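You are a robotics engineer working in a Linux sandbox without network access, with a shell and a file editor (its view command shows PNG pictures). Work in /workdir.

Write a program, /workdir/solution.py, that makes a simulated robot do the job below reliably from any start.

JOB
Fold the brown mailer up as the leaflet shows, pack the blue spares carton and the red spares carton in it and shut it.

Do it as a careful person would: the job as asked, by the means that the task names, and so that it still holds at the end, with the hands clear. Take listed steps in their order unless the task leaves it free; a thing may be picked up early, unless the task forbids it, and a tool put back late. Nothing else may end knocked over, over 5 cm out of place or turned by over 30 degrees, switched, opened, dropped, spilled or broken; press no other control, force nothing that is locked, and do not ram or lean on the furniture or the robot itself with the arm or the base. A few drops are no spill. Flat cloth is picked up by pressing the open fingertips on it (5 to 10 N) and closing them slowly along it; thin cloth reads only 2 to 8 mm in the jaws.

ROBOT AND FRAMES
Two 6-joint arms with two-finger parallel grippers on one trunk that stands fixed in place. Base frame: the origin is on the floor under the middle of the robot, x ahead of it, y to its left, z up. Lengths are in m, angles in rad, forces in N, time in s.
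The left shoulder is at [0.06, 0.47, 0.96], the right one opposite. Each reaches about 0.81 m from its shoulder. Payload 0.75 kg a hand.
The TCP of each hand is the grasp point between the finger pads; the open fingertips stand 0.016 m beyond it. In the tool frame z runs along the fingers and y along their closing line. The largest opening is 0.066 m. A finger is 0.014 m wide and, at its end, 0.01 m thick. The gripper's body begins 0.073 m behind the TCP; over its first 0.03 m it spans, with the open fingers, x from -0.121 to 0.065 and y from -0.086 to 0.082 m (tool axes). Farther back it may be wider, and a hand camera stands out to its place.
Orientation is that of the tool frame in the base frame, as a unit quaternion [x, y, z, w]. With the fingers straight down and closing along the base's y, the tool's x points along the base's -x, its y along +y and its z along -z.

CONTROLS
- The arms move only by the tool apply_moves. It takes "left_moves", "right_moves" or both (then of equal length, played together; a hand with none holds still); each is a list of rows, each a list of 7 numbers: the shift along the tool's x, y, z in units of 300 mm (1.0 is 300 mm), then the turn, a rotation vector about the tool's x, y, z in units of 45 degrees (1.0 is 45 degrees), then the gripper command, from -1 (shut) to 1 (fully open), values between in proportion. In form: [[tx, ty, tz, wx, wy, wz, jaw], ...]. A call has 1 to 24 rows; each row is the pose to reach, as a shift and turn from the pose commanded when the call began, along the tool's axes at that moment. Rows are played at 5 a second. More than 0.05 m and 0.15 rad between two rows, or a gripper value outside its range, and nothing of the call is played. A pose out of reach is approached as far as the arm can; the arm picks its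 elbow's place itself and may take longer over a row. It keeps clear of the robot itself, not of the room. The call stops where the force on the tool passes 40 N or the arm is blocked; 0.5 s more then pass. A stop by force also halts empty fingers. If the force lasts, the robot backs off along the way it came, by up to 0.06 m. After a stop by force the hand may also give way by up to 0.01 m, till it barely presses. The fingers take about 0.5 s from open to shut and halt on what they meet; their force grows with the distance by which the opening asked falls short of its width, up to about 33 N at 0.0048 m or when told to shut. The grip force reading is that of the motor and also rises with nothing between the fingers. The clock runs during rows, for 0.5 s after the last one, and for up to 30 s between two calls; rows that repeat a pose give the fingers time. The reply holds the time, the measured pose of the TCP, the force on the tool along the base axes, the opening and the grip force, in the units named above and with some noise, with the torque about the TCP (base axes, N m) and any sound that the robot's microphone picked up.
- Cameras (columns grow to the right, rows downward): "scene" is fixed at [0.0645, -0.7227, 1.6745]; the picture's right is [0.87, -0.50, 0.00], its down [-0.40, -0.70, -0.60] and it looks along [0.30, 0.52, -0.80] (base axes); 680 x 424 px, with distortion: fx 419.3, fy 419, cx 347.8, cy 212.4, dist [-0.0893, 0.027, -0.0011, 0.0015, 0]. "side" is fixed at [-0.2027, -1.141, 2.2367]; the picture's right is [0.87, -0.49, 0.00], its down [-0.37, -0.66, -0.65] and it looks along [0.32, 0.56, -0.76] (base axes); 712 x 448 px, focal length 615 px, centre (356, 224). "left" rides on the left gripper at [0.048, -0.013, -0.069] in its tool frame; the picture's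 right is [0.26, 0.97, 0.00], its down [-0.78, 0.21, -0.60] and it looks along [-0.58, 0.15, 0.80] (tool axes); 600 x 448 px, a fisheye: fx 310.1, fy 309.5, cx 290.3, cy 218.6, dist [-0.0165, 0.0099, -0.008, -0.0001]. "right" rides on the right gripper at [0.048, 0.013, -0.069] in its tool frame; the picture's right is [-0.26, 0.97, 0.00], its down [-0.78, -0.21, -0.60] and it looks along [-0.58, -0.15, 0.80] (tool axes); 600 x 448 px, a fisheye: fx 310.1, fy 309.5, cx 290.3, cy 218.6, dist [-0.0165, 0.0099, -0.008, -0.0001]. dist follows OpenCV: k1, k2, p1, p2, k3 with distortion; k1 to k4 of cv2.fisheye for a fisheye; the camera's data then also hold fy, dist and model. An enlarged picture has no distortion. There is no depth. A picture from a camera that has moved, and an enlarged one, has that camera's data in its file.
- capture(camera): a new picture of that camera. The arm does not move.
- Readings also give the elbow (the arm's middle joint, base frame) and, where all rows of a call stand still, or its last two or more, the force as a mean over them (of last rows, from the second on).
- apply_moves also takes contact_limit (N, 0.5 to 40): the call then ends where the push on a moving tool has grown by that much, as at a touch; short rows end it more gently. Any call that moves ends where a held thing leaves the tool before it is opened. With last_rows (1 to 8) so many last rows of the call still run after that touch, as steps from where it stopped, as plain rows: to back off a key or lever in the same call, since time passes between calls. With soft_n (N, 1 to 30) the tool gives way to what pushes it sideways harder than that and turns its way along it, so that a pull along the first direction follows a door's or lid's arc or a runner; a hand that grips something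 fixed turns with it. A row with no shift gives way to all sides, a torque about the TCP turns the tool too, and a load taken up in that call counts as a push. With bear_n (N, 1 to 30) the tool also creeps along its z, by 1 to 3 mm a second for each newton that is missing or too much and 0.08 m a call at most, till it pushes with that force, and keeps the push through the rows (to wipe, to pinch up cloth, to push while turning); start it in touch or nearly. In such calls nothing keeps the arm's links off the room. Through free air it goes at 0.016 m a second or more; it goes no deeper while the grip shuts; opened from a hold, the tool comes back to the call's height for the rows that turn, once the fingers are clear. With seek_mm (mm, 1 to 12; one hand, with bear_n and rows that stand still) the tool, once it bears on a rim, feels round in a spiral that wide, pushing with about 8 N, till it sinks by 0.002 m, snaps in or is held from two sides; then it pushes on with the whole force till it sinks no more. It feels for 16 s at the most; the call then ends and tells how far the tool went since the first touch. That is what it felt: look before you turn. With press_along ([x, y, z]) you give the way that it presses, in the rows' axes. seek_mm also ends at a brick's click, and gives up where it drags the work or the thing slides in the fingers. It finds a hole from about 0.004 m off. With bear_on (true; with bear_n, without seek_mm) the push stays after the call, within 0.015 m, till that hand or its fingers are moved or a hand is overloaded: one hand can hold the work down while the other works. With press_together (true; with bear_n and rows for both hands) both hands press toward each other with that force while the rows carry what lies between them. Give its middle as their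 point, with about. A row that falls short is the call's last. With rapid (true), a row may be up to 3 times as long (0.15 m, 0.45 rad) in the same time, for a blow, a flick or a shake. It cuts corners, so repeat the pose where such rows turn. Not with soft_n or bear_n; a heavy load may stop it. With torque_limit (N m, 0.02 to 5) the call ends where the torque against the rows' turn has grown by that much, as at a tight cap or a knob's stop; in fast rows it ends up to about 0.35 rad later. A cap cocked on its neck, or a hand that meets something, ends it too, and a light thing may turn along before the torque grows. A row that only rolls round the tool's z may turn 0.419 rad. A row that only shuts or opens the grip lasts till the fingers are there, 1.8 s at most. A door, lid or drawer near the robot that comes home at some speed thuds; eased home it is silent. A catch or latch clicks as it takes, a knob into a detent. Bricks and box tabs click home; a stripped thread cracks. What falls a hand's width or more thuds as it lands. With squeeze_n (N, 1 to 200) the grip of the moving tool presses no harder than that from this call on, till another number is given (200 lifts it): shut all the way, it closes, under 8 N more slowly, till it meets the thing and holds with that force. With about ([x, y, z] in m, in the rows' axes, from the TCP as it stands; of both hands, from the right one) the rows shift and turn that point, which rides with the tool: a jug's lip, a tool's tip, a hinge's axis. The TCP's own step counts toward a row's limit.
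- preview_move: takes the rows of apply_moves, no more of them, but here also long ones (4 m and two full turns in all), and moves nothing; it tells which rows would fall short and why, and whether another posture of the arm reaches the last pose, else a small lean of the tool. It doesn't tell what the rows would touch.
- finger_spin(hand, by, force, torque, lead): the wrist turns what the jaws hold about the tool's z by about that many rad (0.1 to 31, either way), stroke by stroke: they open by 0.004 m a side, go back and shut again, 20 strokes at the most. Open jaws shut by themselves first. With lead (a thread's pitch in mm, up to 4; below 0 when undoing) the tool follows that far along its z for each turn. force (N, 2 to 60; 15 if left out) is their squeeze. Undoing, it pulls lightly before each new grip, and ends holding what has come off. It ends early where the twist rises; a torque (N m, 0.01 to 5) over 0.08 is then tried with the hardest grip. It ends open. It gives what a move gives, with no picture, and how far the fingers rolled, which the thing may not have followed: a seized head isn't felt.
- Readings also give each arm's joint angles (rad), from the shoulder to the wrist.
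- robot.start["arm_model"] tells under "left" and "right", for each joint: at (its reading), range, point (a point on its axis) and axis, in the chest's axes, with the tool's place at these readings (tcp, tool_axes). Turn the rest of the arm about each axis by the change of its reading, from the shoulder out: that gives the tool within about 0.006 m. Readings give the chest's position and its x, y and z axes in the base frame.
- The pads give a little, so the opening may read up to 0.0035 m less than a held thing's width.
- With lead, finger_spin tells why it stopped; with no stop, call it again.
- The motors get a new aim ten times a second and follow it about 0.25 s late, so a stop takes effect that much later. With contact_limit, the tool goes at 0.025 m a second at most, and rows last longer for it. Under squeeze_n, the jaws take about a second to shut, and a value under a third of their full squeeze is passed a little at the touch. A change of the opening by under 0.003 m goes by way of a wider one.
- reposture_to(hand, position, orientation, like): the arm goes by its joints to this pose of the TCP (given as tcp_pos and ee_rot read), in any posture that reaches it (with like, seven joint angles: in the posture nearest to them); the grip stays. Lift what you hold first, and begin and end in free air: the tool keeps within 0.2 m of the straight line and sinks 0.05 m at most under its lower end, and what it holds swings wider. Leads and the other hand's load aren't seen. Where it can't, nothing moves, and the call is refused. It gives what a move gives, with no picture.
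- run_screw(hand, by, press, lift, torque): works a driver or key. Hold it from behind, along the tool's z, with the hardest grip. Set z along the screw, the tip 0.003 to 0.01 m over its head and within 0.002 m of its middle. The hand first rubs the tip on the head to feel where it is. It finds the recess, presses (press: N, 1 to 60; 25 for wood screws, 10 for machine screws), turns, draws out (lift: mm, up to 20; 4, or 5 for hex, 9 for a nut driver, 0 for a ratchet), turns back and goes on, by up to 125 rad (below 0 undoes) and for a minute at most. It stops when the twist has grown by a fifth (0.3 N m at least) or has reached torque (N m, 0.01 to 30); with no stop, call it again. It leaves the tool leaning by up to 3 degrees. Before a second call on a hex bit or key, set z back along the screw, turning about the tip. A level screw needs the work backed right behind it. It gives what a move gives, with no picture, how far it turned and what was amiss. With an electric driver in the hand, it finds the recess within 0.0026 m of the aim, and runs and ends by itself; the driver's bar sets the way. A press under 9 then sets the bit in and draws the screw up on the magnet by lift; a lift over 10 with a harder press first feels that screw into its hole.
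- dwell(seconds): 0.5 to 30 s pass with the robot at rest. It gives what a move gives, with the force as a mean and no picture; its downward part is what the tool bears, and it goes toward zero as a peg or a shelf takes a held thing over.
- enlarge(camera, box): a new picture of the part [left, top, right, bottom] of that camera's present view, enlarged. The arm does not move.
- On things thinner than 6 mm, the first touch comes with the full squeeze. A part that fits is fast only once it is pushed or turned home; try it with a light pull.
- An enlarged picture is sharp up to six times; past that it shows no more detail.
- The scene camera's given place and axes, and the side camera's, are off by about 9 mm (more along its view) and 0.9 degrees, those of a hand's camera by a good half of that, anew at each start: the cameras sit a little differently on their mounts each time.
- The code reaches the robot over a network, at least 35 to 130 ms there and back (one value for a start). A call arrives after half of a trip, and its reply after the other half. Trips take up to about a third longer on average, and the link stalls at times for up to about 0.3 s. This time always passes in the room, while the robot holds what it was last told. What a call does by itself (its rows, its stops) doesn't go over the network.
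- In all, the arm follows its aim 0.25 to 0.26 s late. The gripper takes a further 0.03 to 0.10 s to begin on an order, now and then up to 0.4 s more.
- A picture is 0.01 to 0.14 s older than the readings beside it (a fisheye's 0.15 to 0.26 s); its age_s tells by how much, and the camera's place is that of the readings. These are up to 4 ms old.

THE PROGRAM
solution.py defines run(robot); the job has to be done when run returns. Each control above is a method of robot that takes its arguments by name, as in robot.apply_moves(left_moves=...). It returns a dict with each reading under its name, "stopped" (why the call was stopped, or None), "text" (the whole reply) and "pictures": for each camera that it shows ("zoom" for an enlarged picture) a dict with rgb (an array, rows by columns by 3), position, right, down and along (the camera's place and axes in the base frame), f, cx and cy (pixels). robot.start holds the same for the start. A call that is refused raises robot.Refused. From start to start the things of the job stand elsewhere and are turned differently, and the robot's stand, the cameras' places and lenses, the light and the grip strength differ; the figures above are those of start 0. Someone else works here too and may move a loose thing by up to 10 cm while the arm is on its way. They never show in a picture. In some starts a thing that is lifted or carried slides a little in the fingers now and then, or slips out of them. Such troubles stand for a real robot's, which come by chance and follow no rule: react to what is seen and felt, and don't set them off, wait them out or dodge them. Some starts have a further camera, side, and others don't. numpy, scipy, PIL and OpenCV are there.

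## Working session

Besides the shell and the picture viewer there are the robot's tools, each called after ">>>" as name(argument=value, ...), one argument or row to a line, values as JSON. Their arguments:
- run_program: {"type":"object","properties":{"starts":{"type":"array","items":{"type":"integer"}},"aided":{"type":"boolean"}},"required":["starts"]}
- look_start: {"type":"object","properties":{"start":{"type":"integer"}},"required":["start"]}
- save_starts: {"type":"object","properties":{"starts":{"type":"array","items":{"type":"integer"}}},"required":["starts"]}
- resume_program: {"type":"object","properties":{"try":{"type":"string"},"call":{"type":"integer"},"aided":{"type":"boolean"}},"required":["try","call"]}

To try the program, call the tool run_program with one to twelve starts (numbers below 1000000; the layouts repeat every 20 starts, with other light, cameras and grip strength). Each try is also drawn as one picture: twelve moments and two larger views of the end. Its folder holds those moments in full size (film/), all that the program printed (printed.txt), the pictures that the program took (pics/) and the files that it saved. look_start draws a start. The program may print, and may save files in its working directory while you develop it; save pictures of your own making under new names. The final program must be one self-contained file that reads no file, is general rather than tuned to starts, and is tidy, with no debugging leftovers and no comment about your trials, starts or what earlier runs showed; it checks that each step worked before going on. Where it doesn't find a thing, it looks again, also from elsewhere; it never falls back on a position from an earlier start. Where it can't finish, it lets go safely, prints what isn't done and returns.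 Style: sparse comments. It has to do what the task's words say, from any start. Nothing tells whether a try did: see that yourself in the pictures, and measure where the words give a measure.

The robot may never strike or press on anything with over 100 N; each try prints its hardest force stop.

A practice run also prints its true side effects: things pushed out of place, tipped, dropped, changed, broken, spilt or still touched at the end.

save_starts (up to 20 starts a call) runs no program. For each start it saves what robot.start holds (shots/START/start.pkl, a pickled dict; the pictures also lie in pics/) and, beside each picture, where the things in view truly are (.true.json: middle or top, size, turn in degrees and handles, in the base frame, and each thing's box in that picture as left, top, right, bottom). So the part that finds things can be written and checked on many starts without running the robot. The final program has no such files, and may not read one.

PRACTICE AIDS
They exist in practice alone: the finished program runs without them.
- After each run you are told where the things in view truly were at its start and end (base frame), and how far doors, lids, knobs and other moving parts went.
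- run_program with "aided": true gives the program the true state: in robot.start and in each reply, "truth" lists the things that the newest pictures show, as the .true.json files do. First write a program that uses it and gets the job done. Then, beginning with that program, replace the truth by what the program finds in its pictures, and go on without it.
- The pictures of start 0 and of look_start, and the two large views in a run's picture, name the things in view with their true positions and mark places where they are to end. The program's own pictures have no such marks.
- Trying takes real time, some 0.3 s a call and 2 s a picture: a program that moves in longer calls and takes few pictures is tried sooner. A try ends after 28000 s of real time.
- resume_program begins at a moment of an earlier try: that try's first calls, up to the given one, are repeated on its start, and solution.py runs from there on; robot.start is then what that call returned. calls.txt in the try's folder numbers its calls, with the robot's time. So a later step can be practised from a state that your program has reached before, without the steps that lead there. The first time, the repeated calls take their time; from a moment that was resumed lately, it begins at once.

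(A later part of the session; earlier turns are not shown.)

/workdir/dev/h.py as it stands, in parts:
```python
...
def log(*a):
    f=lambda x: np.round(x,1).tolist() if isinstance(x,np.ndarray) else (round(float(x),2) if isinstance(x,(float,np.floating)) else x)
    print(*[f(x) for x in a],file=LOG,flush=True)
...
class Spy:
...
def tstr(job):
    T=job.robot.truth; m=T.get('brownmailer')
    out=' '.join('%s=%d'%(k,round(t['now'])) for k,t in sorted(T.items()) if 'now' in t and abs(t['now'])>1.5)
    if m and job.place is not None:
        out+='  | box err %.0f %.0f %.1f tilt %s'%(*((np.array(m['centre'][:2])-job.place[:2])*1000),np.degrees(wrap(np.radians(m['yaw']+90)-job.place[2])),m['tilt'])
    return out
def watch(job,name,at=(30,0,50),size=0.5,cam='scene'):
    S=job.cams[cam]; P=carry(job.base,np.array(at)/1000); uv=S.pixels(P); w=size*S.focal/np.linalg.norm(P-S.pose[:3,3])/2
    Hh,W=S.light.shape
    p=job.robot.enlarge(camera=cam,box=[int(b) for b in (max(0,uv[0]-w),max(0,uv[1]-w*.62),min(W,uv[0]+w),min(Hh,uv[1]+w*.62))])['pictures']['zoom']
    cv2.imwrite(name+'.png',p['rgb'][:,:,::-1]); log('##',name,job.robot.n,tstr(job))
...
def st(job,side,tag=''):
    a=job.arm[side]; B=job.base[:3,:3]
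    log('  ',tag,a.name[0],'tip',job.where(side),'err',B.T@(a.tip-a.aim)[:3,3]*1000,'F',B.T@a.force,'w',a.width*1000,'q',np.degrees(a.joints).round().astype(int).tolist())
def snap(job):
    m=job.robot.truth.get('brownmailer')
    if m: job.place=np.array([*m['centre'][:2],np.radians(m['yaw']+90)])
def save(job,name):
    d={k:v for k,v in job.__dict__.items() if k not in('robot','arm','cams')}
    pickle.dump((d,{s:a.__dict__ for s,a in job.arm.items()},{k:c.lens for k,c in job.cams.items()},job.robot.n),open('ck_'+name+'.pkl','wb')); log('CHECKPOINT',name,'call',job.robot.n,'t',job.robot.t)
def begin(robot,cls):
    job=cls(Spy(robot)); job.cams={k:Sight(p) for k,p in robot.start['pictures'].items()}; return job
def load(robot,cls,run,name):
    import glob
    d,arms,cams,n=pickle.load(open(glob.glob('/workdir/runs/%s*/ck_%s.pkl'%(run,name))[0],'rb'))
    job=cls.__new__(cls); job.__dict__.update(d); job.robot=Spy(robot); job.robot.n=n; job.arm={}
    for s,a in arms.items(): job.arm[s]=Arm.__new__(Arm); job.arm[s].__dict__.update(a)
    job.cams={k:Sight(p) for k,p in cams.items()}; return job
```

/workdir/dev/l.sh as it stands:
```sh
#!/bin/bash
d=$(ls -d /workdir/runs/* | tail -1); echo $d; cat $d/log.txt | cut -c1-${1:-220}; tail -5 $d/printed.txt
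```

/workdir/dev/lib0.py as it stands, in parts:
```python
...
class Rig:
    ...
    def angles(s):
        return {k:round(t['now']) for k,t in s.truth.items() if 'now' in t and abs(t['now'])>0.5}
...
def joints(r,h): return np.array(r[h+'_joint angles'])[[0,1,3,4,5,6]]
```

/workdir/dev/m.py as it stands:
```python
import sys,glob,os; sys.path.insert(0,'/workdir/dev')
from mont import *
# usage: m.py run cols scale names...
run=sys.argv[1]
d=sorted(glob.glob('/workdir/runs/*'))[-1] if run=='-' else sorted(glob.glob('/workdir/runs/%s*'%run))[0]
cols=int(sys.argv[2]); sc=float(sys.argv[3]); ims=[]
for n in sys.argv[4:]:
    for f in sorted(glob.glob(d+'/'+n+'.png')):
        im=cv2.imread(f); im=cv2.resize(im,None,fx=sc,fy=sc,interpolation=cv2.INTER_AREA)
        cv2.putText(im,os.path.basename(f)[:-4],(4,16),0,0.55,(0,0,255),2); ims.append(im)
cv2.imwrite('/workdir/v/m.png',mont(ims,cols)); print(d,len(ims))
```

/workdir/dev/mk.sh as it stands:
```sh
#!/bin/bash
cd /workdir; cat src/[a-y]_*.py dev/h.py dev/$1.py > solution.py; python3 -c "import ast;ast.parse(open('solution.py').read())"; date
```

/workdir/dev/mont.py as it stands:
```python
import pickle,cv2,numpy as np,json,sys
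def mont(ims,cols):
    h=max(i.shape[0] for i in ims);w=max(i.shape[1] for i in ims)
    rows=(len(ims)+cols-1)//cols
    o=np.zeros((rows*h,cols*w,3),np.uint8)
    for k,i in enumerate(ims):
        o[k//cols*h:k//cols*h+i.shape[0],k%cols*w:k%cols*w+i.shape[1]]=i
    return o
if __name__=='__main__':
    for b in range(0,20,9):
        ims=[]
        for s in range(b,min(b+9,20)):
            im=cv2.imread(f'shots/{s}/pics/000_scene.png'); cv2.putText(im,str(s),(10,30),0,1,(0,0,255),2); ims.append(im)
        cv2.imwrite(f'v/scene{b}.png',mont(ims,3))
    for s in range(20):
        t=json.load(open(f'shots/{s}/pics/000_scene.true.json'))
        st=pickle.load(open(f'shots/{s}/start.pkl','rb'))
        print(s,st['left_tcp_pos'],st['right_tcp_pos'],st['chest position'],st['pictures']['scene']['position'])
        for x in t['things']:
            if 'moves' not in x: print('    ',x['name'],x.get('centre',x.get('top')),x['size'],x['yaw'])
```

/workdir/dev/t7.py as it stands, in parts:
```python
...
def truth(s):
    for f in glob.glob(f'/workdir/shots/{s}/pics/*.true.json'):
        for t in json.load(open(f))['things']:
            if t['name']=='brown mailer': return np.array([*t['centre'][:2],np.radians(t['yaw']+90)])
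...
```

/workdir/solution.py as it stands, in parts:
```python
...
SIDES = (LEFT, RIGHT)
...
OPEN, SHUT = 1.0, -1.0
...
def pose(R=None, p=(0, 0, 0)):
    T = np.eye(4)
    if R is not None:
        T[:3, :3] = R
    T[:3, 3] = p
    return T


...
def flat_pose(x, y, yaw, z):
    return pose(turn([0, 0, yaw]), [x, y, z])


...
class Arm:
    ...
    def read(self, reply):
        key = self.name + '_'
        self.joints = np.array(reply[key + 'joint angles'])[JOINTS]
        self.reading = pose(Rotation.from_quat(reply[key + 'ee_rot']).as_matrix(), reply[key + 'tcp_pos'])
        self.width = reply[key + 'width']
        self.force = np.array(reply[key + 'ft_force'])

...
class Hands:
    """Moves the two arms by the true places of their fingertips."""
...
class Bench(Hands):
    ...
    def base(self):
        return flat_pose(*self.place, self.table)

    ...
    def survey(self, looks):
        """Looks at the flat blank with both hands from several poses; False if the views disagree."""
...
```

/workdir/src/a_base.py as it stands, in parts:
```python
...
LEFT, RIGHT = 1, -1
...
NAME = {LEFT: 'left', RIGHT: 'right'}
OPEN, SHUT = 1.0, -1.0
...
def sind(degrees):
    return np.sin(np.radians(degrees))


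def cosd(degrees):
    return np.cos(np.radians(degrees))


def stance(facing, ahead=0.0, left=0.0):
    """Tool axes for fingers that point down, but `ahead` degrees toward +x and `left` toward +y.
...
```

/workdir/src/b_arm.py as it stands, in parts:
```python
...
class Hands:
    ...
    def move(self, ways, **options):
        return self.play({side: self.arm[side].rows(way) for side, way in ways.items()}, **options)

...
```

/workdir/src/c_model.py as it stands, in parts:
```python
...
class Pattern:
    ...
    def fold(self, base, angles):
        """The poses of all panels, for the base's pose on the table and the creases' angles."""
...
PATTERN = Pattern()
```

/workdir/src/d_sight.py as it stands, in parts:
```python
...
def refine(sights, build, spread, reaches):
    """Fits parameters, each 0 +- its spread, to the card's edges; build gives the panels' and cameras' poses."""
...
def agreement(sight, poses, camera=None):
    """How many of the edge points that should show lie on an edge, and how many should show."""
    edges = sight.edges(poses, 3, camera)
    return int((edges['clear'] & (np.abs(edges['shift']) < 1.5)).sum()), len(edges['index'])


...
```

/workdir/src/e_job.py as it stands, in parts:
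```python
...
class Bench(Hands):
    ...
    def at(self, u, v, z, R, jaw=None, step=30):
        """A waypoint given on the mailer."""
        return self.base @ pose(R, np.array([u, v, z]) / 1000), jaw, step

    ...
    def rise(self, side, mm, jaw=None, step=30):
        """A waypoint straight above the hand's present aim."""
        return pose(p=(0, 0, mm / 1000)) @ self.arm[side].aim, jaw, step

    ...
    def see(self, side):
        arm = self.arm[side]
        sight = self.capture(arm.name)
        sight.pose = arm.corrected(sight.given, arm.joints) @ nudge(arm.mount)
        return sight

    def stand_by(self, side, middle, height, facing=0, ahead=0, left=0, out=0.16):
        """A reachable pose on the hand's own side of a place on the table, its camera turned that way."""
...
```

>>> run_program(
  starts=[19],
  aided=true,
)

```text
start 19: the program ran to its end; ended at 59 s after 37 calls; force stops 0; side effects: none; picture: runs/013_start19/film.png
truly, at the start (base frame, m): brown mailer middle [0.351, 0.015, 0.741], turned -65.0 degrees; blue spares carton middle [0.625, -0.107, 0.748], turned 157.0 degrees; brown mailer inside top [0.354, 0.017, 0.743], turned -65.0 degrees; red spares carton middle [0.524, -0.144, 0.748], turned -38.0 degrees; brown mailer right inner wall middle [0.429, -0.154, 0.741], turned to -0.0 degrees (shut 90.0, open 0.0); brown mailer right wall top middle [0.416, -0.126, 0.741], turned to -0.0 degrees (shut 90.0, open 0.0); brown mailer right outer wall middle [0.402, -0.096, 0.741], turned to -0.0 degrees (shut 90.0, open 0.0); brown mailer right front ear middle [0.326, -0.12, 0.741], turned to -0.0 degrees (shut 90.0, open 0.0); fifth rib middle [0.459, -0.373, 0.762], turned 0.0 degrees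; third rib middle [0.491, -0.369, 0.762], turned 0.0 degrees; brown mailer left outer wall middle [0.3, 0.126, 0.741], turned to -0.0 degrees (shut 90.0, open 0.0); brown mailer right back ear middle [0.47, -0.054, 0.741], turned to 0.0 degrees (shut 90.0, open 0.0); brown mailer left wall top middle [0.286, 0.156, 0.741], turned to -0.0 degrees (shut 90.0, open 0.0); brown mailer left back ear middle [0.376, 0.15, 0.741], turned to 0.0 degrees (shut 90.0, open 0.0); brown mailer left inner wall middle [0.273, 0.184, 0.741], turned to -0.0 degrees (shut 90.0, open 0.0); seventh rib middle [0.523, -0.377, 0.762], turned 0.0 degrees
truly, at the end (base frame, m): brown mailer middle [0.356, 0.067, 0.742], turned -69.0 degrees; blue spares carton middle [0.625, -0.107, 0.748], turned 157.0 degrees; brown mailer inside top [0.359, 0.069, 0.743], turned -69.0 degrees; red spares carton middle [0.524, -0.144, 0.748], turned -38.0 degrees; brown mailer right front ear middle [0.321, -0.066, 0.742], turned to 0.0 degrees (shut 90.0, open 0.0); brown mailer left inner wall middle [0.29, 0.242, 0.742], turned to -0.0 degrees (shut 90.0, open 0.0); brown mailer left wall top middle [0.301, 0.212, 0.742], turned to -0.0 degrees (shut 90.0, open 0.0); brown mailer right outer wall middle [0.399, -0.047, 0.742], turned to 0.0 degrees (shut 90.0, open 0.0); brown mailer left outer wall middle [0.312, 0.182, 0.742], turned to 0.0 degrees (shut 90.0, open 0.0); brown mailer front wall middle [0.28, 0.039, 0.742], turned to 0.1 degrees (shut 90.0, open 0.0); brown mailer right wall top middle [0.41, -0.077, 0.742], turned to -0.0 degrees (shut 90.0, open 0.0); brown mailer left back ear middle [0.39, 0.201, 0.742], turned to 0.1 degrees (shut 90.0, open 0.0); brown mailer right inner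 wall middle [0.421, -0.107, 0.742], turned to 0.0 degrees (shut 90.0, open 0.0); brown mailer left front ear middle [0.242, 0.145, 0.742], turned to 0.0 degrees (shut 90.0, open 0.0); brown mailer right back ear middle [0.469, -0.01, 0.742], turned to 0.0 degrees (shut 90.0, open 0.0); brown mailer left lid wing middle [0.468, 0.22, 0.742], turned to 0.0 degrees (shut 90.0, open 0.0)
truly, parts that move: brown mailer right inner wall turns from 90 (shut) to 0 (open) degrees: -0 at the start, -0 to -0 on the way, 0 at the end; brown mailer right wall top turns from 90 (shut) to 0 (open) degrees: -0 at the start, -0 to -0 on the way, -0 at the end; brown mailer right outer wall turns from 90 (shut) to 0 (open) degrees: -0 at the start, -0 to -0 on the way, 0 at the end; brown mailer right front ear turns from 90 (shut) to 0 (open) degrees: -0 at the start, -0 to -0 on the way, 0 at the end; brown mailer left outer wall turns from 90 (shut) to 0 (open) degrees: -0 at the start, -0 to -0 on the way, 0 at the end; brown mailer right back ear turns from 90 (shut) to 0 (open) degrees: 0 at the start, 0 to 0 on the way, 0 at the end; brown mailer left wall top turns from 90 (shut) to 0 (open) degrees: -0 at the start, -0 to -0 on the way, -0 at the end; brown mailer left back ear turns from 90 (shut) to 0 (open) degrees: 0 at the start, 0 to 0.1 on the way, 0.1 at the end
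```

```bash
cd /workdir; dev/l.sh 300
```

```text
/workdir/runs/013_start19
left dq [0.49, -0.31, 0.09, 0.1, -2.24, 4.2] mount [4.7, -2.0, 0.5] [-0.4, -0.0, -0.2] sag [0.05, 0.76, 0.47, -0.1, 0.0, 0.15] fr [0.25, 0.47, 0.36, 0.25, 0.11, 0.37]
right dq [-0.16, -0.1, -0.24, -0.5, 0.37, -2.01] mount [-7.2, 0.6, 8.0] [-0.2, -0.4, -0.3] sag [-0.03, 0.84, 0.59, -0.0, 0.0, 0.01] fr [0.21, 0.57, 0.44, 0.17, 0.23, 0.27]
table 740.64 errs [1.0, 0.9, 1.8, 1.2, 1.9, 1.0, 0.9, 0.8, 1.0, 1.1, 1.2, 0.9, 0.7, 0.7]   | box err -3 2 0.8 tilt 0
real 67.17
## a 28   | box err 11 -43 21.0 tilt 0
True
left dq [0.49, -0.33, 0.11, 0.07, -2.19, 4.19] mount [4.8, -2.2, 0.4] [-0.4, -0.1, -0.3] sag [0.03, 0.72, 0.54, -0.08, -0.1, 0.15] fr [0.23, 0.5, 0.36, 0.25, 0.11, 0.3]
right dq [-0.15, -0.13, -0.23, -0.47, 0.34, -2.02] mount [-7.1, 0.6, 8.1] [-0.2, -0.4, -0.3] sag [0.01, 0.87, 0.7, 0.01, -0.04, 0.05] fr [0.25, 0.6, 0.49, 0.16, 0.23, 0.33]
table 740.82 errs [1.1, 0.9, 1.9, 1.0, 1.9, 1.0, 1.1, 0.7, 0.8, 1.0, 1.5, 1.1, 0.7, 0.7, 1.0, 0.8, 1.3, 0.4, 2.9, 0.6]   | box err -3 1 0.8 tilt 0
CHECKPOINT flat call 37 t 58.5
```

```bash
cd /workdir; cat > dev/x2.py <<'E'
def run(robot):
    j=load(robot,Bench,'013','flat')
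    j.move({RIGHT:[(j.stand_by(RIGHT,np.array([.4,.1]),.2,out=.3),None,30)]})
    R=stance(-45)
    j.move({LEFT:[j.at(20,10,60,R,OPEN),j.at(20,10,14,R,step=15)]}); st(j,LEFT)
    for z in (8,5,2,-1,-4,-7):
        j.move({LEFT:[j.at(20,10,z,R,step=3)]}); st(j,LEFT,z)
    watch(j,'a',size=0.3)
    j.move({LEFT:[j.at(20,40,-7,R,step=10)]}); st(j,LEFT); watch(j,'b',size=.3)
    R=stance(-65)
    j.move({LEFT:[j.at(20,40,-7,R,step=10)]}); st(j,LEFT); watch(j,'c',size=.3)
    j.move({LEFT:[j.rise(LEFT,15,step=5),j.rise(LEFT,100),(j.stand_by(LEFT,np.array([.4,.1]),.2,out=.2),None,30)]})
    R=stance(45)
    j.move({RIGHT:[j.at(0,-120,60,R,OPEN),j.at(0,-120,14,R,step=15)]}); st(j,RIGHT)
    for z in (8,5,2,-1,-4,-7):
        j.move({RIGHT:[j.at(0,-120,z,R,step=3)]}); st(j,RIGHT,z)
    j.move({RIGHT:[j.rise(RIGHT,15,step=5),j.rise(RIGHT,100)]})
E
dev/mk.sh x2
```

```text
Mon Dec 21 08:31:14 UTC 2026
```

>>> resume_program(
  try="013_start19",
  call=37,
  aided=true,
)

```text
start 19: the program ran to its end; ended at 85 s after 22 calls; force stops 0; side effects: none; picture: runs/014_start19/film.png
truly, at the start (base frame, m): brown mailer middle [0.351, 0.015, 0.741], turned -65.0 degrees; blue spares carton middle [0.625, -0.107, 0.748], turned 157.0 degrees; brown mailer inside top [0.354, 0.017, 0.743], turned -65.0 degrees; red spares carton middle [0.524, -0.144, 0.748], turned -38.0 degrees; brown mailer right inner wall middle [0.429, -0.154, 0.741], turned to -0.0 degrees (shut 90.0, open 0.0); brown mailer right wall top middle [0.416, -0.126, 0.741], turned to -0.0 degrees (shut 90.0, open 0.0); brown mailer right outer wall middle [0.402, -0.096, 0.741], turned to -0.0 degrees (shut 90.0, open 0.0); brown mailer right front ear middle [0.326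, -0.12, 0.741], turned to -0.0 degrees (shut 90.0, open 0.0); fifth rib middle [0.459, -0.373, 0.762], turned 0.0 degrees; third rib middle [0.491, -0.369, 0.762], turned 0.0 degrees; brown mailer left outer wall middle [0.3, 0.126, 0.741], turned to -0.0 degrees (shut 90.0, open 0.0); brown mailer right back ear middle [0.47, -0.054, 0.741], turned to 0.0 degrees (shut 90.0, open 0.0); brown mailer left wall top middle [0.286, 0.156, 0.741], turned to -0.0 degrees (shut 90.0, open 0.0); brown mailer left back ear middle [0.376, 0.15, 0.741], turned to 0.0 degrees (shut 90.0, open 0.0); brown mailer left inner wall middle [0.273, 0.184, 0.741], turned to -0.0 degrees (shut 90.0, open 0.0); seventh rib middle [0.523, -0.377, 0.762], turned 0.0 degrees
truly, at the end (base frame, m): brown mailer middle [0.356, 0.077, 0.742], turned -71.0 degrees; blue spares carton middle [0.625, -0.107, 0.748], turned 157.0 degrees; brown mailer inside top [0.359, 0.079, 0.743], turned -71.0 degrees; red spares carton middle [0.524, -0.144, 0.748], turned -38.0 degrees; brown mailer right outer wall middle [0.396, -0.038, 0.742], turned to -0.0 degrees (shut 90.0, open 0.0); brown mailer right wall top middle [0.407, -0.069, 0.742], turned to 0.1 degrees (shut 90.0, open 0.0); brown mailer right inner wall middle [0.418, -0.098, 0.742], turned to 0.0 degrees (shut 90.0, open 0.0); brown mailer right front ear middle [0.318, -0.055, 0.742], turned to 0.1 degrees (shut 90.0, open 0.0); brown mailer right back ear middle [0.468, -0.002, 0.742], turned to 0.1 degrees (shut 90.0, open 0.0); brown mailer front wall middle [0.28, 0.05, 0.742], turned to 0.1 degrees (shut 90.0, open 0.0); brown mailer back wall middle [0.432, 0.104, 0.742], turned to 0.0 degrees (shut 90.0, open 0.0); brown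 mailer right lid wing middle [0.541, 0.033, 0.742], turned to 0.1 degrees (shut 90.0, open 0.0); brown mailer left inner wall middle [0.293, 0.253, 0.742], turned to -0.0 degrees (shut 90.0, open 0.0); brown mailer lid middle [0.506, 0.13, 0.742], turned to 0.0 degrees (shut 90.0, open 0.0); brown mailer left wall top middle [0.304, 0.223, 0.742], turned to -0.0 degrees (shut 90.0, open 0.0); brown mailer left outer wall middle [0.315, 0.193, 0.742], turned to 0.2 degrees (shut 90.0, open 0.0)
truly, parts that move: brown mailer right inner wall turns from 90 (shut) to 0 (open) degrees: -0 at the start, -0 to -0 on the way, 0 at the end; brown mailer right wall top turns from 90 (shut) to 0 (open) degrees: -0 at the start, -0 to 0.1 on the way, 0.1 at the end; brown mailer right outer wall turns from 90 (shut) to 0 (open) degrees: -0 at the start, -0 to 0.1 on the way, -0 at the end; brown mailer right front ear turns from 90 (shut) to 0 (open) degrees: -0 at the start, -0 to 0.1 on the way, 0.1 at the end; brown mailer left outer wall turns from 90 (shut) to 0 (open) degrees: -0 at the start, -0 to 0.2 on the way, 0.2 at the end; brown mailer right back ear turns from 90 (shut) to 0 (open) degrees: 0 at the start, 0 to 0.1 on the way, 0.1 at the end; brown mailer left wall top turns from 90 (shut) to 0 (open) degrees: -0 at the start, -0 to -0 on the way, -0 at the end; brown mailer left back ear turns from 90 (shut) to 0 (open) degrees: 0 at the start, 0 to 0.1 on the way, 0.1 at the end
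```

```bash
cd /workdir; dev/l.sh 300; python3 dev/m.py - 3 0.8 '[abc]'
```

```text
/workdir/runs/014_start19
    l tip [18.8, 11.4, 10.5] err [-1.2, 1.4, -3.5] F [-1.0, 2.9, 3.0] w 65.9 q [51, 44, 80, 0, 58, 22]
   8 l tip [18.7, 11.9, 4.3] err [-1.3, 1.9, -3.7] F [-2.0, 4.0, 3.3] w 65.9 q [51, 45, 80, 0, 58, 22]
   5 l tip [18.7, 11.3, 3.1] err [-1.3, 1.3, -1.9] F [-1.4, 5.0, 5.7] w 65.8 q [51, 45, 80, 0, 58, 22]
   2 l tip [18.9, 10.9, 3.1] err [-1.1, 0.9, 1.1] F [-1.4, 2.5, 8.5] w 65.9 q [51, 45, 80, 0, 57, 22]
   -1 l tip [19.1, 10.6, 3.1] err [-0.9, 0.6, 4.1] F [-2.4, 7.0, 12.4] w 65.9 q [51, 45, 80, 0, 57, 22]
   -4 l tip [19.3, 10.3, 3.1] err [-0.7, 0.3, 7.1] F [-2.2, 5.6, 13.6] w 65.9 q [51, 45, 80, 0, 57, 22]
   -7 l tip [19.2, 10.3, 3.0] err [-0.8, 0.3, 10.0] F [-3.9, 10.1, 18.5] w 65.9 q [51, 45, 80, 0, 57, 22]
## a 46   | box err -3 -3 0.8 tilt 0
    l tip [19.4, 27.9, 3.7] err [-0.6, -12.1, 10.7] F [2.4, -9.9, 5.1] w 65.7 q [50, 41, 88, 0, 52, 21]
## b 48   | box err -8 8 0.8 tilt 0
    l tip [15.7, 34.4, 3.3] err [-4.3, -5.6, 10.3] F [-3.2, -2.1, 7.9] w 65.3 q [50, 41, 89, 0, 52, 1]
## c 50   | box err -5 8 -0.2 tilt 0
    r tip [-1.1, -121.1, 12.5] err [-1.1, -1.1, -1.5] F [-0.4, -0.4, 2.4] w 65.9 q [51, 52, 64, 0, 64, -12]
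   8 r tip [-1.2, -120.9, 5.5] err [-1.2, -0.9, -2.5] F [-0.8, 0.1, 3.0] w 65.9 q [51, 53, 64, 0, 63, -12]
   5 r tip [-0.9, -120.9, 4.1] err [-0.9, -0.9, -0.9] F [0.4, -0.8, 4.1] w 65.9 q [51, 53, 64, 0, 63, -12]
   2 r tip [-0.7, -120.8, 3.9] err [-0.7, -0.8, 1.9] F [-11.6, -8.2, 10.0] w 65.8 q [51, 53, 64, 0, 63, -12]
   -1 r tip [-0.6, -120.8, 3.8] err [-0.6, -0.8, 4.8] F [-5.7, -4.4, 12.4] w 65.8 q [51, 53, 64, 0, 63, -12]
   -4 r tip [-0.5, -120.6, 3.8] err [-0.5, -0.6, 7.8] F [-8.5, -5.9, 15.3] w 65.8 q [51, 53, 64, 0, 63, -12]
   -7 r tip [1.2, -119.6, 3.6] err [1.2, 0.4, 10.6] F [-13.1, -8.6, 17.1] w 65.9 q [51, 53, 64, 0, 63, -12]
/workdir/runs/014_start19 3
```

View /workdir/v/m.png

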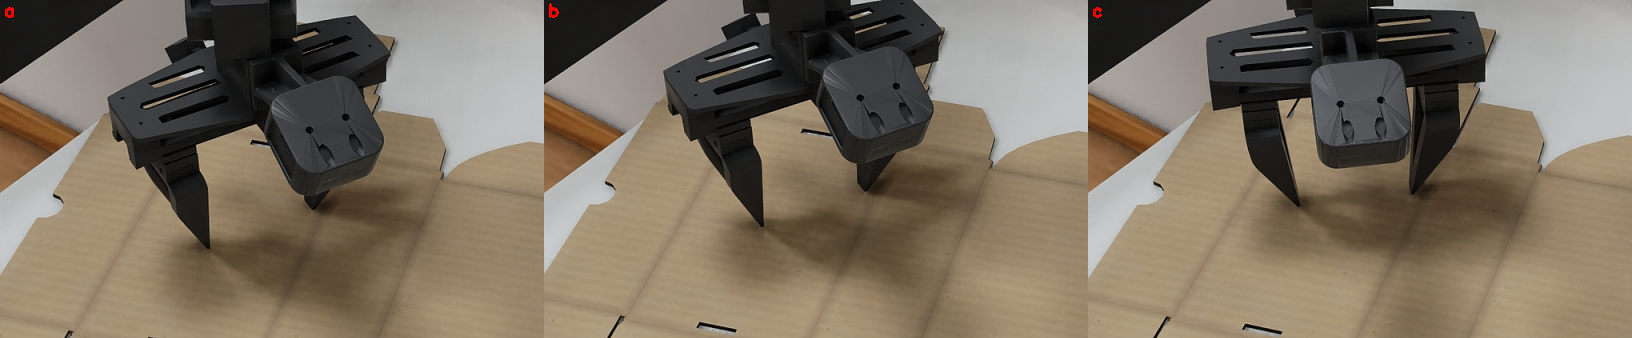

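```bash
cd /workdir
python3 - <<'E'
import re
p='/workdir/dev/h.py'; s=open(p).read()
s=s.replace("def begin(robot,cls):\n    job=cls(Spy(robot));","""TRACK=[]
_take=Hands.take
def take(self,reply):
    _take(self,reply)
    TRACK.append([(a.side,a.q.copy(),a.lead.copy(),a.sag.copy(),a.friction.copy(),a.trim.copy(),a.joints.copy(),a.force.copy()) for a in self.arm.values()]); pickle.dump(TRACK,open('track.pkl','wb'))
Hands.take=take
def begin(robot,cls):
    job=cls(Spy(robot));""")
open(p,'w').write(s)
E
cat > dev/x2.py <<'E'
def drag2(j,goal,depth):
    R={LEFT:stance(0),RIGHT:stance(0)}; G={s:pose(R[s],(0,s*0.122,0.003-depth/1000)) for s in SIDES}
    j.move({s:[(j.base@pose(p=(0,0,.07))@G[s],SHUT,30),(j.base@pose(p=(0,0,.016))@G[s],None,15),(j.base@G[s],None,4)] for s in SIDES})
    for s in SIDES: st(j,s)
    path=[j.place+(np.array(goal)-j.place)*k/12 for k in range(1,13)]
    j.move({s:[(flat_pose(*p,j.table)@G[s],None,30) for p in path] for s in SIDES}); j.place=np.array(goal)
    for s in SIDES: st(j,s)
    j.move({s:[j.rise(s,15,step=5),j.rise(s,50)] for s in SIDES}); watch(j,'d%d'%depth); snap(j)
def run(robot):
    j=load(robot,Bench,'013','flat')
    drag2(j,(0.345,0.11,np.radians(-15)),5)
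    drag2(j,(0.36,0.07,np.radians(20)),8)
    drag2(j,(0.345,0.11,0),4)
    log(j.survey([(0.2,0,0,0),(0.1,-30,-15,0)])); log(tstr(j))
    save(j,'flat')
E
dev/mk.sh x2
```

```text
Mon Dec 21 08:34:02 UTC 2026
```

>>> resume_program(
  try="013_start19",
  call=37,
  aided=true,
)

```text
start 19: the program ran to its end; ended at 91 s after 18 calls; force stops 0; side effects: none; picture: runs/015_start19/film.png
truly, at the start (base frame, m): brown mailer middle [0.351, 0.015, 0.741], turned -65.0 degrees; blue spares carton middle [0.625, -0.107, 0.748], turned 157.0 degrees; brown mailer inside top [0.354, 0.017, 0.743], turned -65.0 degrees; red spares carton middle [0.524, -0.144, 0.748], turned -38.0 degrees; brown mailer right inner wall middle [0.429, -0.154, 0.741], turned to -0.0 degrees (shut 90.0, open 0.0); brown mailer right wall top middle [0.416, -0.126, 0.741], turned to -0.0 degrees (shut 90.0, open 0.0); brown mailer right outer wall middle [0.402, -0.096, 0.741], turned to -0.0 degrees (shut 90.0, open 0.0); brown mailer right front ear middle [0.326, -0.12, 0.741], turned to -0.0 degrees (shut 90.0, open 0.0); fifth rib middle [0.459, -0.373, 0.762], turned 0.0 degrees; third rib middle [0.491, -0.369, 0.762], turned 0.0 degrees; brown mailer left outer wall middle [0.3, 0.126, 0.741], turned to -0.0 degrees (shut 90.0, open 0.0); brown mailer right back ear middle [0.47, -0.054, 0.741], turned to 0.0 degrees (shut 90.0, open 0.0); brown mailer left wall top middle [0.286, 0.156, 0.741], turned to -0.0 degrees (shut 90.0, open 0.0); brown mailer left back ear middle [0.376, 0.15, 0.741], turned to 0.0 degrees (shut 90.0, open 0.0); brown mailer left inner wall middle [0.273, 0.184, 0.741], turned to -0.0 degrees (shut 90.0, open 0.0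); seventh rib middle [0.523, -0.377, 0.762], turned 0.0 degrees
truly, at the end (base frame, m): brown mailer middle [0.353, 0.098, 0.741], turned -84.0 degrees; blue spares carton middle [0.625, -0.107, 0.748], turned 157.0 degrees; brown mailer inside top [0.357, 0.099, 0.743], turned -84.0 degrees; red spares carton middle [0.524, -0.144, 0.748], turned -38.0 degrees; brown mailer left wall top middle [0.338, 0.252, 0.742], turned to 0.6 degrees (shut 90.0, open 0.0); brown mailer left inner wall middle [0.335, 0.284, 0.742], turned to -0.0 degrees (shut 90.0, open 0.0); brown mailer right wall top middle [0.369, -0.056, 0.742], turned to 0.4 degrees (shut 90.0, open 0.0); brown mailer left outer wall middle [0.341, 0.22, 0.742], turned to 0.0 degrees (shut 90.0, open 0.0); brown mailer right outer wall middle [0.365, -0.024, 0.741], turned to 0.0 degrees (shut 90.0, open 0.0); brown mailer right front ear middle [0.286, -0.021, 0.742], turned to 0.1 degrees (shut 90.0, open 0.0); brown mailer right inner wall middle [0.372, -0.087, 0.742], turned to 0.0 degrees (shut 90.0, open 0.0); brown mailer left front ear middle [0.263, 0.202, 0.742], turned to 0.1 degrees (shut 90.0, open 0.0); brown mailer left back ear middle [0.421, 0.218, 0.742], turned to 0.1 degrees (shut 90.0, open 0.0); brown mailer right back ear middle [0.443, -0.006, 0.742], turned to 0.1 degrees (shut 90.0, open 0.0); brown mailer front wall middle [0.273, 0.09, 0.742], turned to 0.1 degrees (shut 90.0, open 0.0); brown mailer left lid wing middle [0.502, 0.217, 0.742], turned to 0.1 degrees (shut 90.0, open 0.0)
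truly, parts that move: brown mailer right inner wall turns from 90 (shut) to 0 (open) degrees: -0 at the start, -0 to -0 on the way, 0 at the end; brown mailer right wall top turns from 90 (shut) to 0 (open) degrees: -0 at the start, -0 to 0.4 on the way, 0.4 at the end; brown mailer right outer wall turns from 90 (shut) to 0 (open) degrees: -0 at the start, -0 to -0 on the way, 0 at the end; brown mailer right front ear turns from 90 (shut) to 0 (open) degrees: -0 at the start, -0 to 0.1 on the way, 0.1 at the end; brown mailer left outer wall turns from 90 (shut) to 0 (open) degrees: -0 at the start, -0.1 to -0 on the way, 0 at the end; brown mailer right back ear turns from 90 (shut) to 0 (open) degrees: 0 at the start, 0 to 0.1 on the way, 0.1 at the end; brown mailer left wall top turns from 90 (shut) to 0 (open) degrees: -0 at the start, -0 to 0.6 on the way, 0.6 at the end; brown mailer left back ear turns from 90 (shut) to 0 (open) degrees: 0 at the start, 0 to 0.1 on the way, 0.1 at the end
```

```bash
cd /workdir; dev/l.sh 300; python3 dev/m.py - 3 0.8 'd*'; head -3 runs/015*/calls.txt; tail -2 runs/015*/calls.txt
```

```text
/workdir/runs/015_start19
    l tip [-1.4, 122.5, 2.5] err [-1.4, 0.5, 4.5] F [-1.5, 5.1, 16.0] w 0.1 q [48, 30, 112, 0, 41, 64]
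    r tip [0.4, -123.0, 3.8] err [0.4, -1.0, 5.8] F [-2.6, -2.1, 13.2] w 0.4 q [51, 53, 65, 1, 63, 33]
    l tip [-1.2, 111.4, 3.1] err [-1.2, -10.6, 5.1] F [-9.7, -1.8, 12.8] w 0.1 q [38, 31, 109, 1, 42, 18]
    r tip [4.0, -120.3, 3.5] err [4.0, 1.7, 5.5] F [-0.4, -8.7, 5.6] w 0.4 q [61, 50, 70, 1, 60, 78]
## d5 41   | box err 12 -14 12.0 tilt 0
    l tip [-0.7, 121.6, 2.6] err [-0.7, -0.4, 7.6] F [-4.9, 4.3, 22.5] w 0.1 q [39, 30, 110, 0, 42, 32]
    r tip [2.4, -125.6, 3.2] err [2.4, -3.6, 8.2] F [-11.5, -19.0, 20.5] w 0.4 q [56, 50, 69, 1, 61, 62]
    l tip [9.9, 120.3, 3.1] err [9.9, -1.7, 8.1] F [4.6, 3.5, 7.4] w 0.1 q [46, 29, 112, -1, 40, 64]
    r tip [-3.1, -111.6, 4.0] err [-3.1, 10.4, 9.0] F [-13.9, -6.1, 11.8] w 0.4 q [52, 54, 63, 1, 63, 33]
## d8 45   | box err 1 11 -6.0 tilt 0
    l tip [0.7, 122.7, 3.1] err [0.7, 0.7, 4.1] F [-1.3, 3.0, 16.0] w 0.1 q [44, 29, 113, 0, 41, 54]
    r tip [-0.7, -120.7, 3.7] err [-0.7, 1.3, 4.7] F [-5.8, -4.2, 10.6] w 0.4 q [53, 53, 64, 1, 63, 41]
    l tip [-0.9, 113.3, 3.2] err [-0.9, -8.7, 4.2] F [0.3, -4.7, 3.3] w 0.1 q [40, 28, 115, 1, 38, 36]
    r tip [9.1, -121.6, 3.8] err [9.1, 0.4, 4.8] F [9.0, 10.0, 0.3] w 0.4 q [58, 52, 65, 0, 62, 60]
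## d4 49   | box err 8 -12 6.0 tilt 0
True
  | box err -5 2 1.0 tilt 0
CHECKPOINT flat call 55 t 90.3
/workdir/runs/015_start19 3
1 3.2 s reposture_to
2 4.7 s reposture_to
3 7.0 s apply_moves
54 90.3 s capture
55 91.0 s capture
```

```bash
cd /workdir
cat >> dev/h.py <<'E'
KEYS={'F':'front','B':'back','Lid':'lid','T':'tuck'}
for _s,_c in((LEFT,'l'),(RIGHT,'r')):
    for _k,_n in dict(FE='front ear',BE='back ear',O='outer',Tp='top',I='inner',W='wing').items(): KEYS[_c+_k]=(_n,_s)
def tang(job):
    for k,t in job.robot.truth.items():
        if k in KEYS: job.angles[KEYS[k]]=t['now']
def loc(job,name,*sides):
    S=[]
    for s in sides:
        S.append(job.see(s)); tang(job); cv2.imwrite(name+NAME[s][0]+'.png',S[-1].lens['rgb'][:,:,::-1])
    pickle.dump(([(x.lens,x.pose) for x in S],dict(job.angles),job.place,job.table,job.robot.truth),open(name+'.pkl','wb'))
    d,_=refine(S,lambda d:(PATTERN.fold(flat_pose(*(job.place+d),job.table),job.angles),[None]*len(S)),[.01,.01,.08],(20,12,8,5,3))
    job.place=job.place+d
    log('##',name,job.robot.n,'moved',d*[1000,1000,57.3],[agreement(x,PATTERN.fold(job.base,job.angles)) for x in S],tstr(job))
E
cat > dev/x2.py <<'E'
def run(robot):
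    j=load(robot,Bench,'015','flat')
    Rh=stance(90,12,22); Rl=stance(0,12,0)
    j.move({RIGHT:[j.at(-5,-25,70,Rh,SHUT),j.at(-5,-25,16,Rh,step=15),j.at(-5,-25,-3,Rh,step=4)],LEFT:[j.at(200,140,90,Rl,SHUT)]}); st(j,RIGHT)
    loc(j,'a',LEFT,RIGHT)
    j.move({LEFT:[j.at(232,96,30,Rl),j.at(232,96,10,Rl,step=10),j.at(232,96,0,Rl,step=3)]}); st(j,LEFT)
    j.move({LEFT:[j.at(232,81,0,Rl,step=2.5)]}); st(j,LEFT); watch(j,'b')
    A=lambda t,r,v,R,step=30:j.at(51.5+r*cosd(t),v,r*sind(t),R,step=step)
    j.move({LEFT:[A(3,180.5,81,Rl,2)]+[A(t,180.5,81,Rl) for t in range(6,31,3)]}); st(j,LEFT); watch(j,'c')
    j.move({LEFT:[A(t,180.5,81,Rl) for t in range(33,70,3)]}); st(j,LEFT); watch(j,'d')
    j.move({LEFT:[A(t,180.5,81,Rl) for t in range(66,44,-3)]+[A(42,180.5,100,Rl,5),A(42,200,160,Rl)]}); watch(j,'e'); loc(j,'f',LEFT,RIGHT)
    save(j,'lift')
E
dev/mk.sh x2
```

```text
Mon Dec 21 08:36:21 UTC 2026
```

>>> resume_program(
  try="015_start19",
  call=55,
  aided=true,
)

```text
start 19: the program ran to its end; ended at 112 s after 14 calls; force stops 0; side effects: mailer is still touched; picture: runs/016_start19/film.png
truly, at the start (base frame, m): brown mailer middle [0.351, 0.015, 0.741], turned -65.0 degrees; blue spares carton middle [0.625, -0.107, 0.748], turned 157.0 degrees; brown mailer inside top [0.354, 0.017, 0.743], turned -65.0 degrees; red spares carton middle [0.524, -0.144, 0.748], turned -38.0 degrees; brown mailer right inner wall middle [0.429, -0.154, 0.741], turned to -0.0 degrees (shut 90.0, open 0.0); brown mailer right wall top middle [0.416, -0.126, 0.741], turned to -0.0 degrees (shut 90.0, open 0.0); brown mailer right outer wall middle [0.402, -0.096, 0.741], turned to -0.0 degrees (shut 90.0, open 0.0); brown mailer right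 front ear middle [0.326, -0.12, 0.741], turned to -0.0 degrees (shut 90.0, open 0.0); fifth rib middle [0.459, -0.373, 0.762], turned 0.0 degrees; third rib middle [0.491, -0.369, 0.762], turned 0.0 degrees; brown mailer left outer wall middle [0.3, 0.126, 0.741], turned to -0.0 degrees (shut 90.0, open 0.0); brown mailer right back ear middle [0.47, -0.054, 0.741], turned to 0.0 degrees (shut 90.0, open 0.0); brown mailer left wall top middle [0.286, 0.156, 0.741], turned to -0.0 degrees (shut 90.0, open 0.0); brown mailer left back ear middle [0.376, 0.15, 0.741], turned to 0.0 degrees (shut 90.0, open 0.0); brown mailer left inner wall middle [0.273, 0.184, 0.741], turned to -0.0 degrees (shut 90.0, open 0.0); seventh rib middle [0.523, -0.377, 0.762], turned 0.0 degrees
truly, at the end (base frame, m): brown mailer middle [0.358, 0.103, 0.741], turned -85.0 degrees; blue spares carton middle [0.625, -0.107, 0.748], turned 157.0 degrees; brown mailer inside top [0.362, 0.104, 0.743], turned -85.0 degrees; red spares carton middle [0.524, -0.144, 0.748], turned -38.0 degrees; brown mailer front wall middle [0.278, 0.096, 0.742], turned to 0.1 degrees (shut 90.0, open 0.0); brown mailer right outer wall middle [0.369, -0.019, 0.742], turned to 0.0 degrees (shut 90.0, open 0.0); brown mailer back wall middle [0.438, 0.11, 0.742], turned to 0.2 degrees (shut 90.0, open 0.0); brown mailer right front ear middle [0.289, -0.016, 0.742], turned to 0.1 degrees (shut 90.0, open 0.0); brown mailer right back ear middle [0.447, -0.002, 0.742], turned to 0.1 degrees (shut 90.0, open 0.0); brown mailer right wall top middle [0.372, -0.051, 0.742], turned to 0.8 degrees (shut 90.0, open 0.0); brown mailer left outer wall middle [0.347, 0.225, 0.742], turned to 0.0 degrees (shut 90.0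, open 0.0); brown mailer left lid wing middle [0.508, 0.22, 0.742], turned to 0.1 degrees (shut 90.0, open 0.0); brown mailer right inner wall middle [0.374, -0.082, 0.742], turned to 0.0 degrees (shut 90.0, open 0.0); brown mailer left front ear middle [0.269, 0.208, 0.742], turned to 0.1 degrees (shut 90.0, open 0.0); brown mailer left back ear middle [0.427, 0.222, 0.742], turned to 0.1 degrees (shut 90.0, open 0.0); brown mailer lid middle [0.517, 0.117, 0.742], turned to 0.1 degrees (shut 90.0, open 0.0)
truly, parts that move: brown mailer right inner wall turns from 90 (shut) to 0 (open) degrees: -0 at the start, -0 to -0 on the way, 0 at the end; brown mailer right wall top turns from 90 (shut) to 0 (open) degrees: -0 at the start, -0 to 0.9 on the way, 0.8 at the end; brown mailer right outer wall turns from 90 (shut) to 0 (open) degrees: -0 at the start, -0 to -0 on the way, 0 at the end; brown mailer right front ear turns from 90 (shut) to 0 (open) degrees: -0 at the start, -0 to 0.1 on the way, 0.1 at the end; brown mailer left outer wall turns from 90 (shut) to 0 (open) degrees: -0 at the start, -0.1 to -0 on the way, 0 at the end; brown mailer right back ear turns from 90 (shut) to 0 (open) degrees: 0 at the start, 0 to 0.1 on the way, 0.1 at the end; brown mailer left wall top turns from 90 (shut) to 0 (open) degrees: -0 at the start, -0 to 0.5 on the way, 0.5 at the end; brown mailer left back ear turns from 90 (shut) to 0 (open) degrees: 0 at the start, 0 to 0.1 on the way, 0.1 at the end
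```

```bash
cd /workdir; dev/l.sh 300; python3 dev/m.py - 4 0.7 '[b-e]' '[af][lr]'
```

```text
/workdir/runs/016_start19
    r tip [-1.7, -21.1, 6.4] err [3.3, 3.9, 9.4] F [-8.1, -10.2, 12.4] w 0.0 q [61, 52, 71, 6, 32, -36]
## a 58 moved [5.1, 0.7, 0.1] [(86, 93), (59, 64)]   | box err -6 5 -0.1 tilt 0
    l tip [229.1, 98.5, 2.6] err [-2.9, 2.5, 2.6] F [-10.5, 7.5, 12.8] w 0.1 q [28, 54, 63, -8, 56, 34]
    l tip [235.6, 91.8, 2.4] err [3.6, 10.8, 2.4] F [-14.8, 12.0, 10.8] w 0.1 q [28, 56, 58, -8, 59, 34]
## b 61   | box err -6 6 -0.1 tilt 0
    l tip [205.7, 83.1, 80.3] err [-2.1, 2.1, -10.0] F [12.7, -8.5, -3.4] w 0.1 q [31, 45, 65, -8, 64, 35]
## c 63   | box err -5 6 -0.1 tilt 0
    l tip [115.0, 80.7, 162.2] err [-1.2, -0.3, -6.3] F [9.5, -7.4, -0.5] w 0.1 q [38, 25, 83, -9, 67, 42]
## d 65   | box err -5 6 -0.1 tilt 0
## e 67   | box err -5 6 -0.1 tilt 0
## f 69 moved [0.4, 2.8, -0.4] [(94, 96), (59, 65)]   | box err -5 3 0.2 tilt 0
CHECKPOINT lift call 69 t 111.7
/workdir/runs/016_start19 8
```

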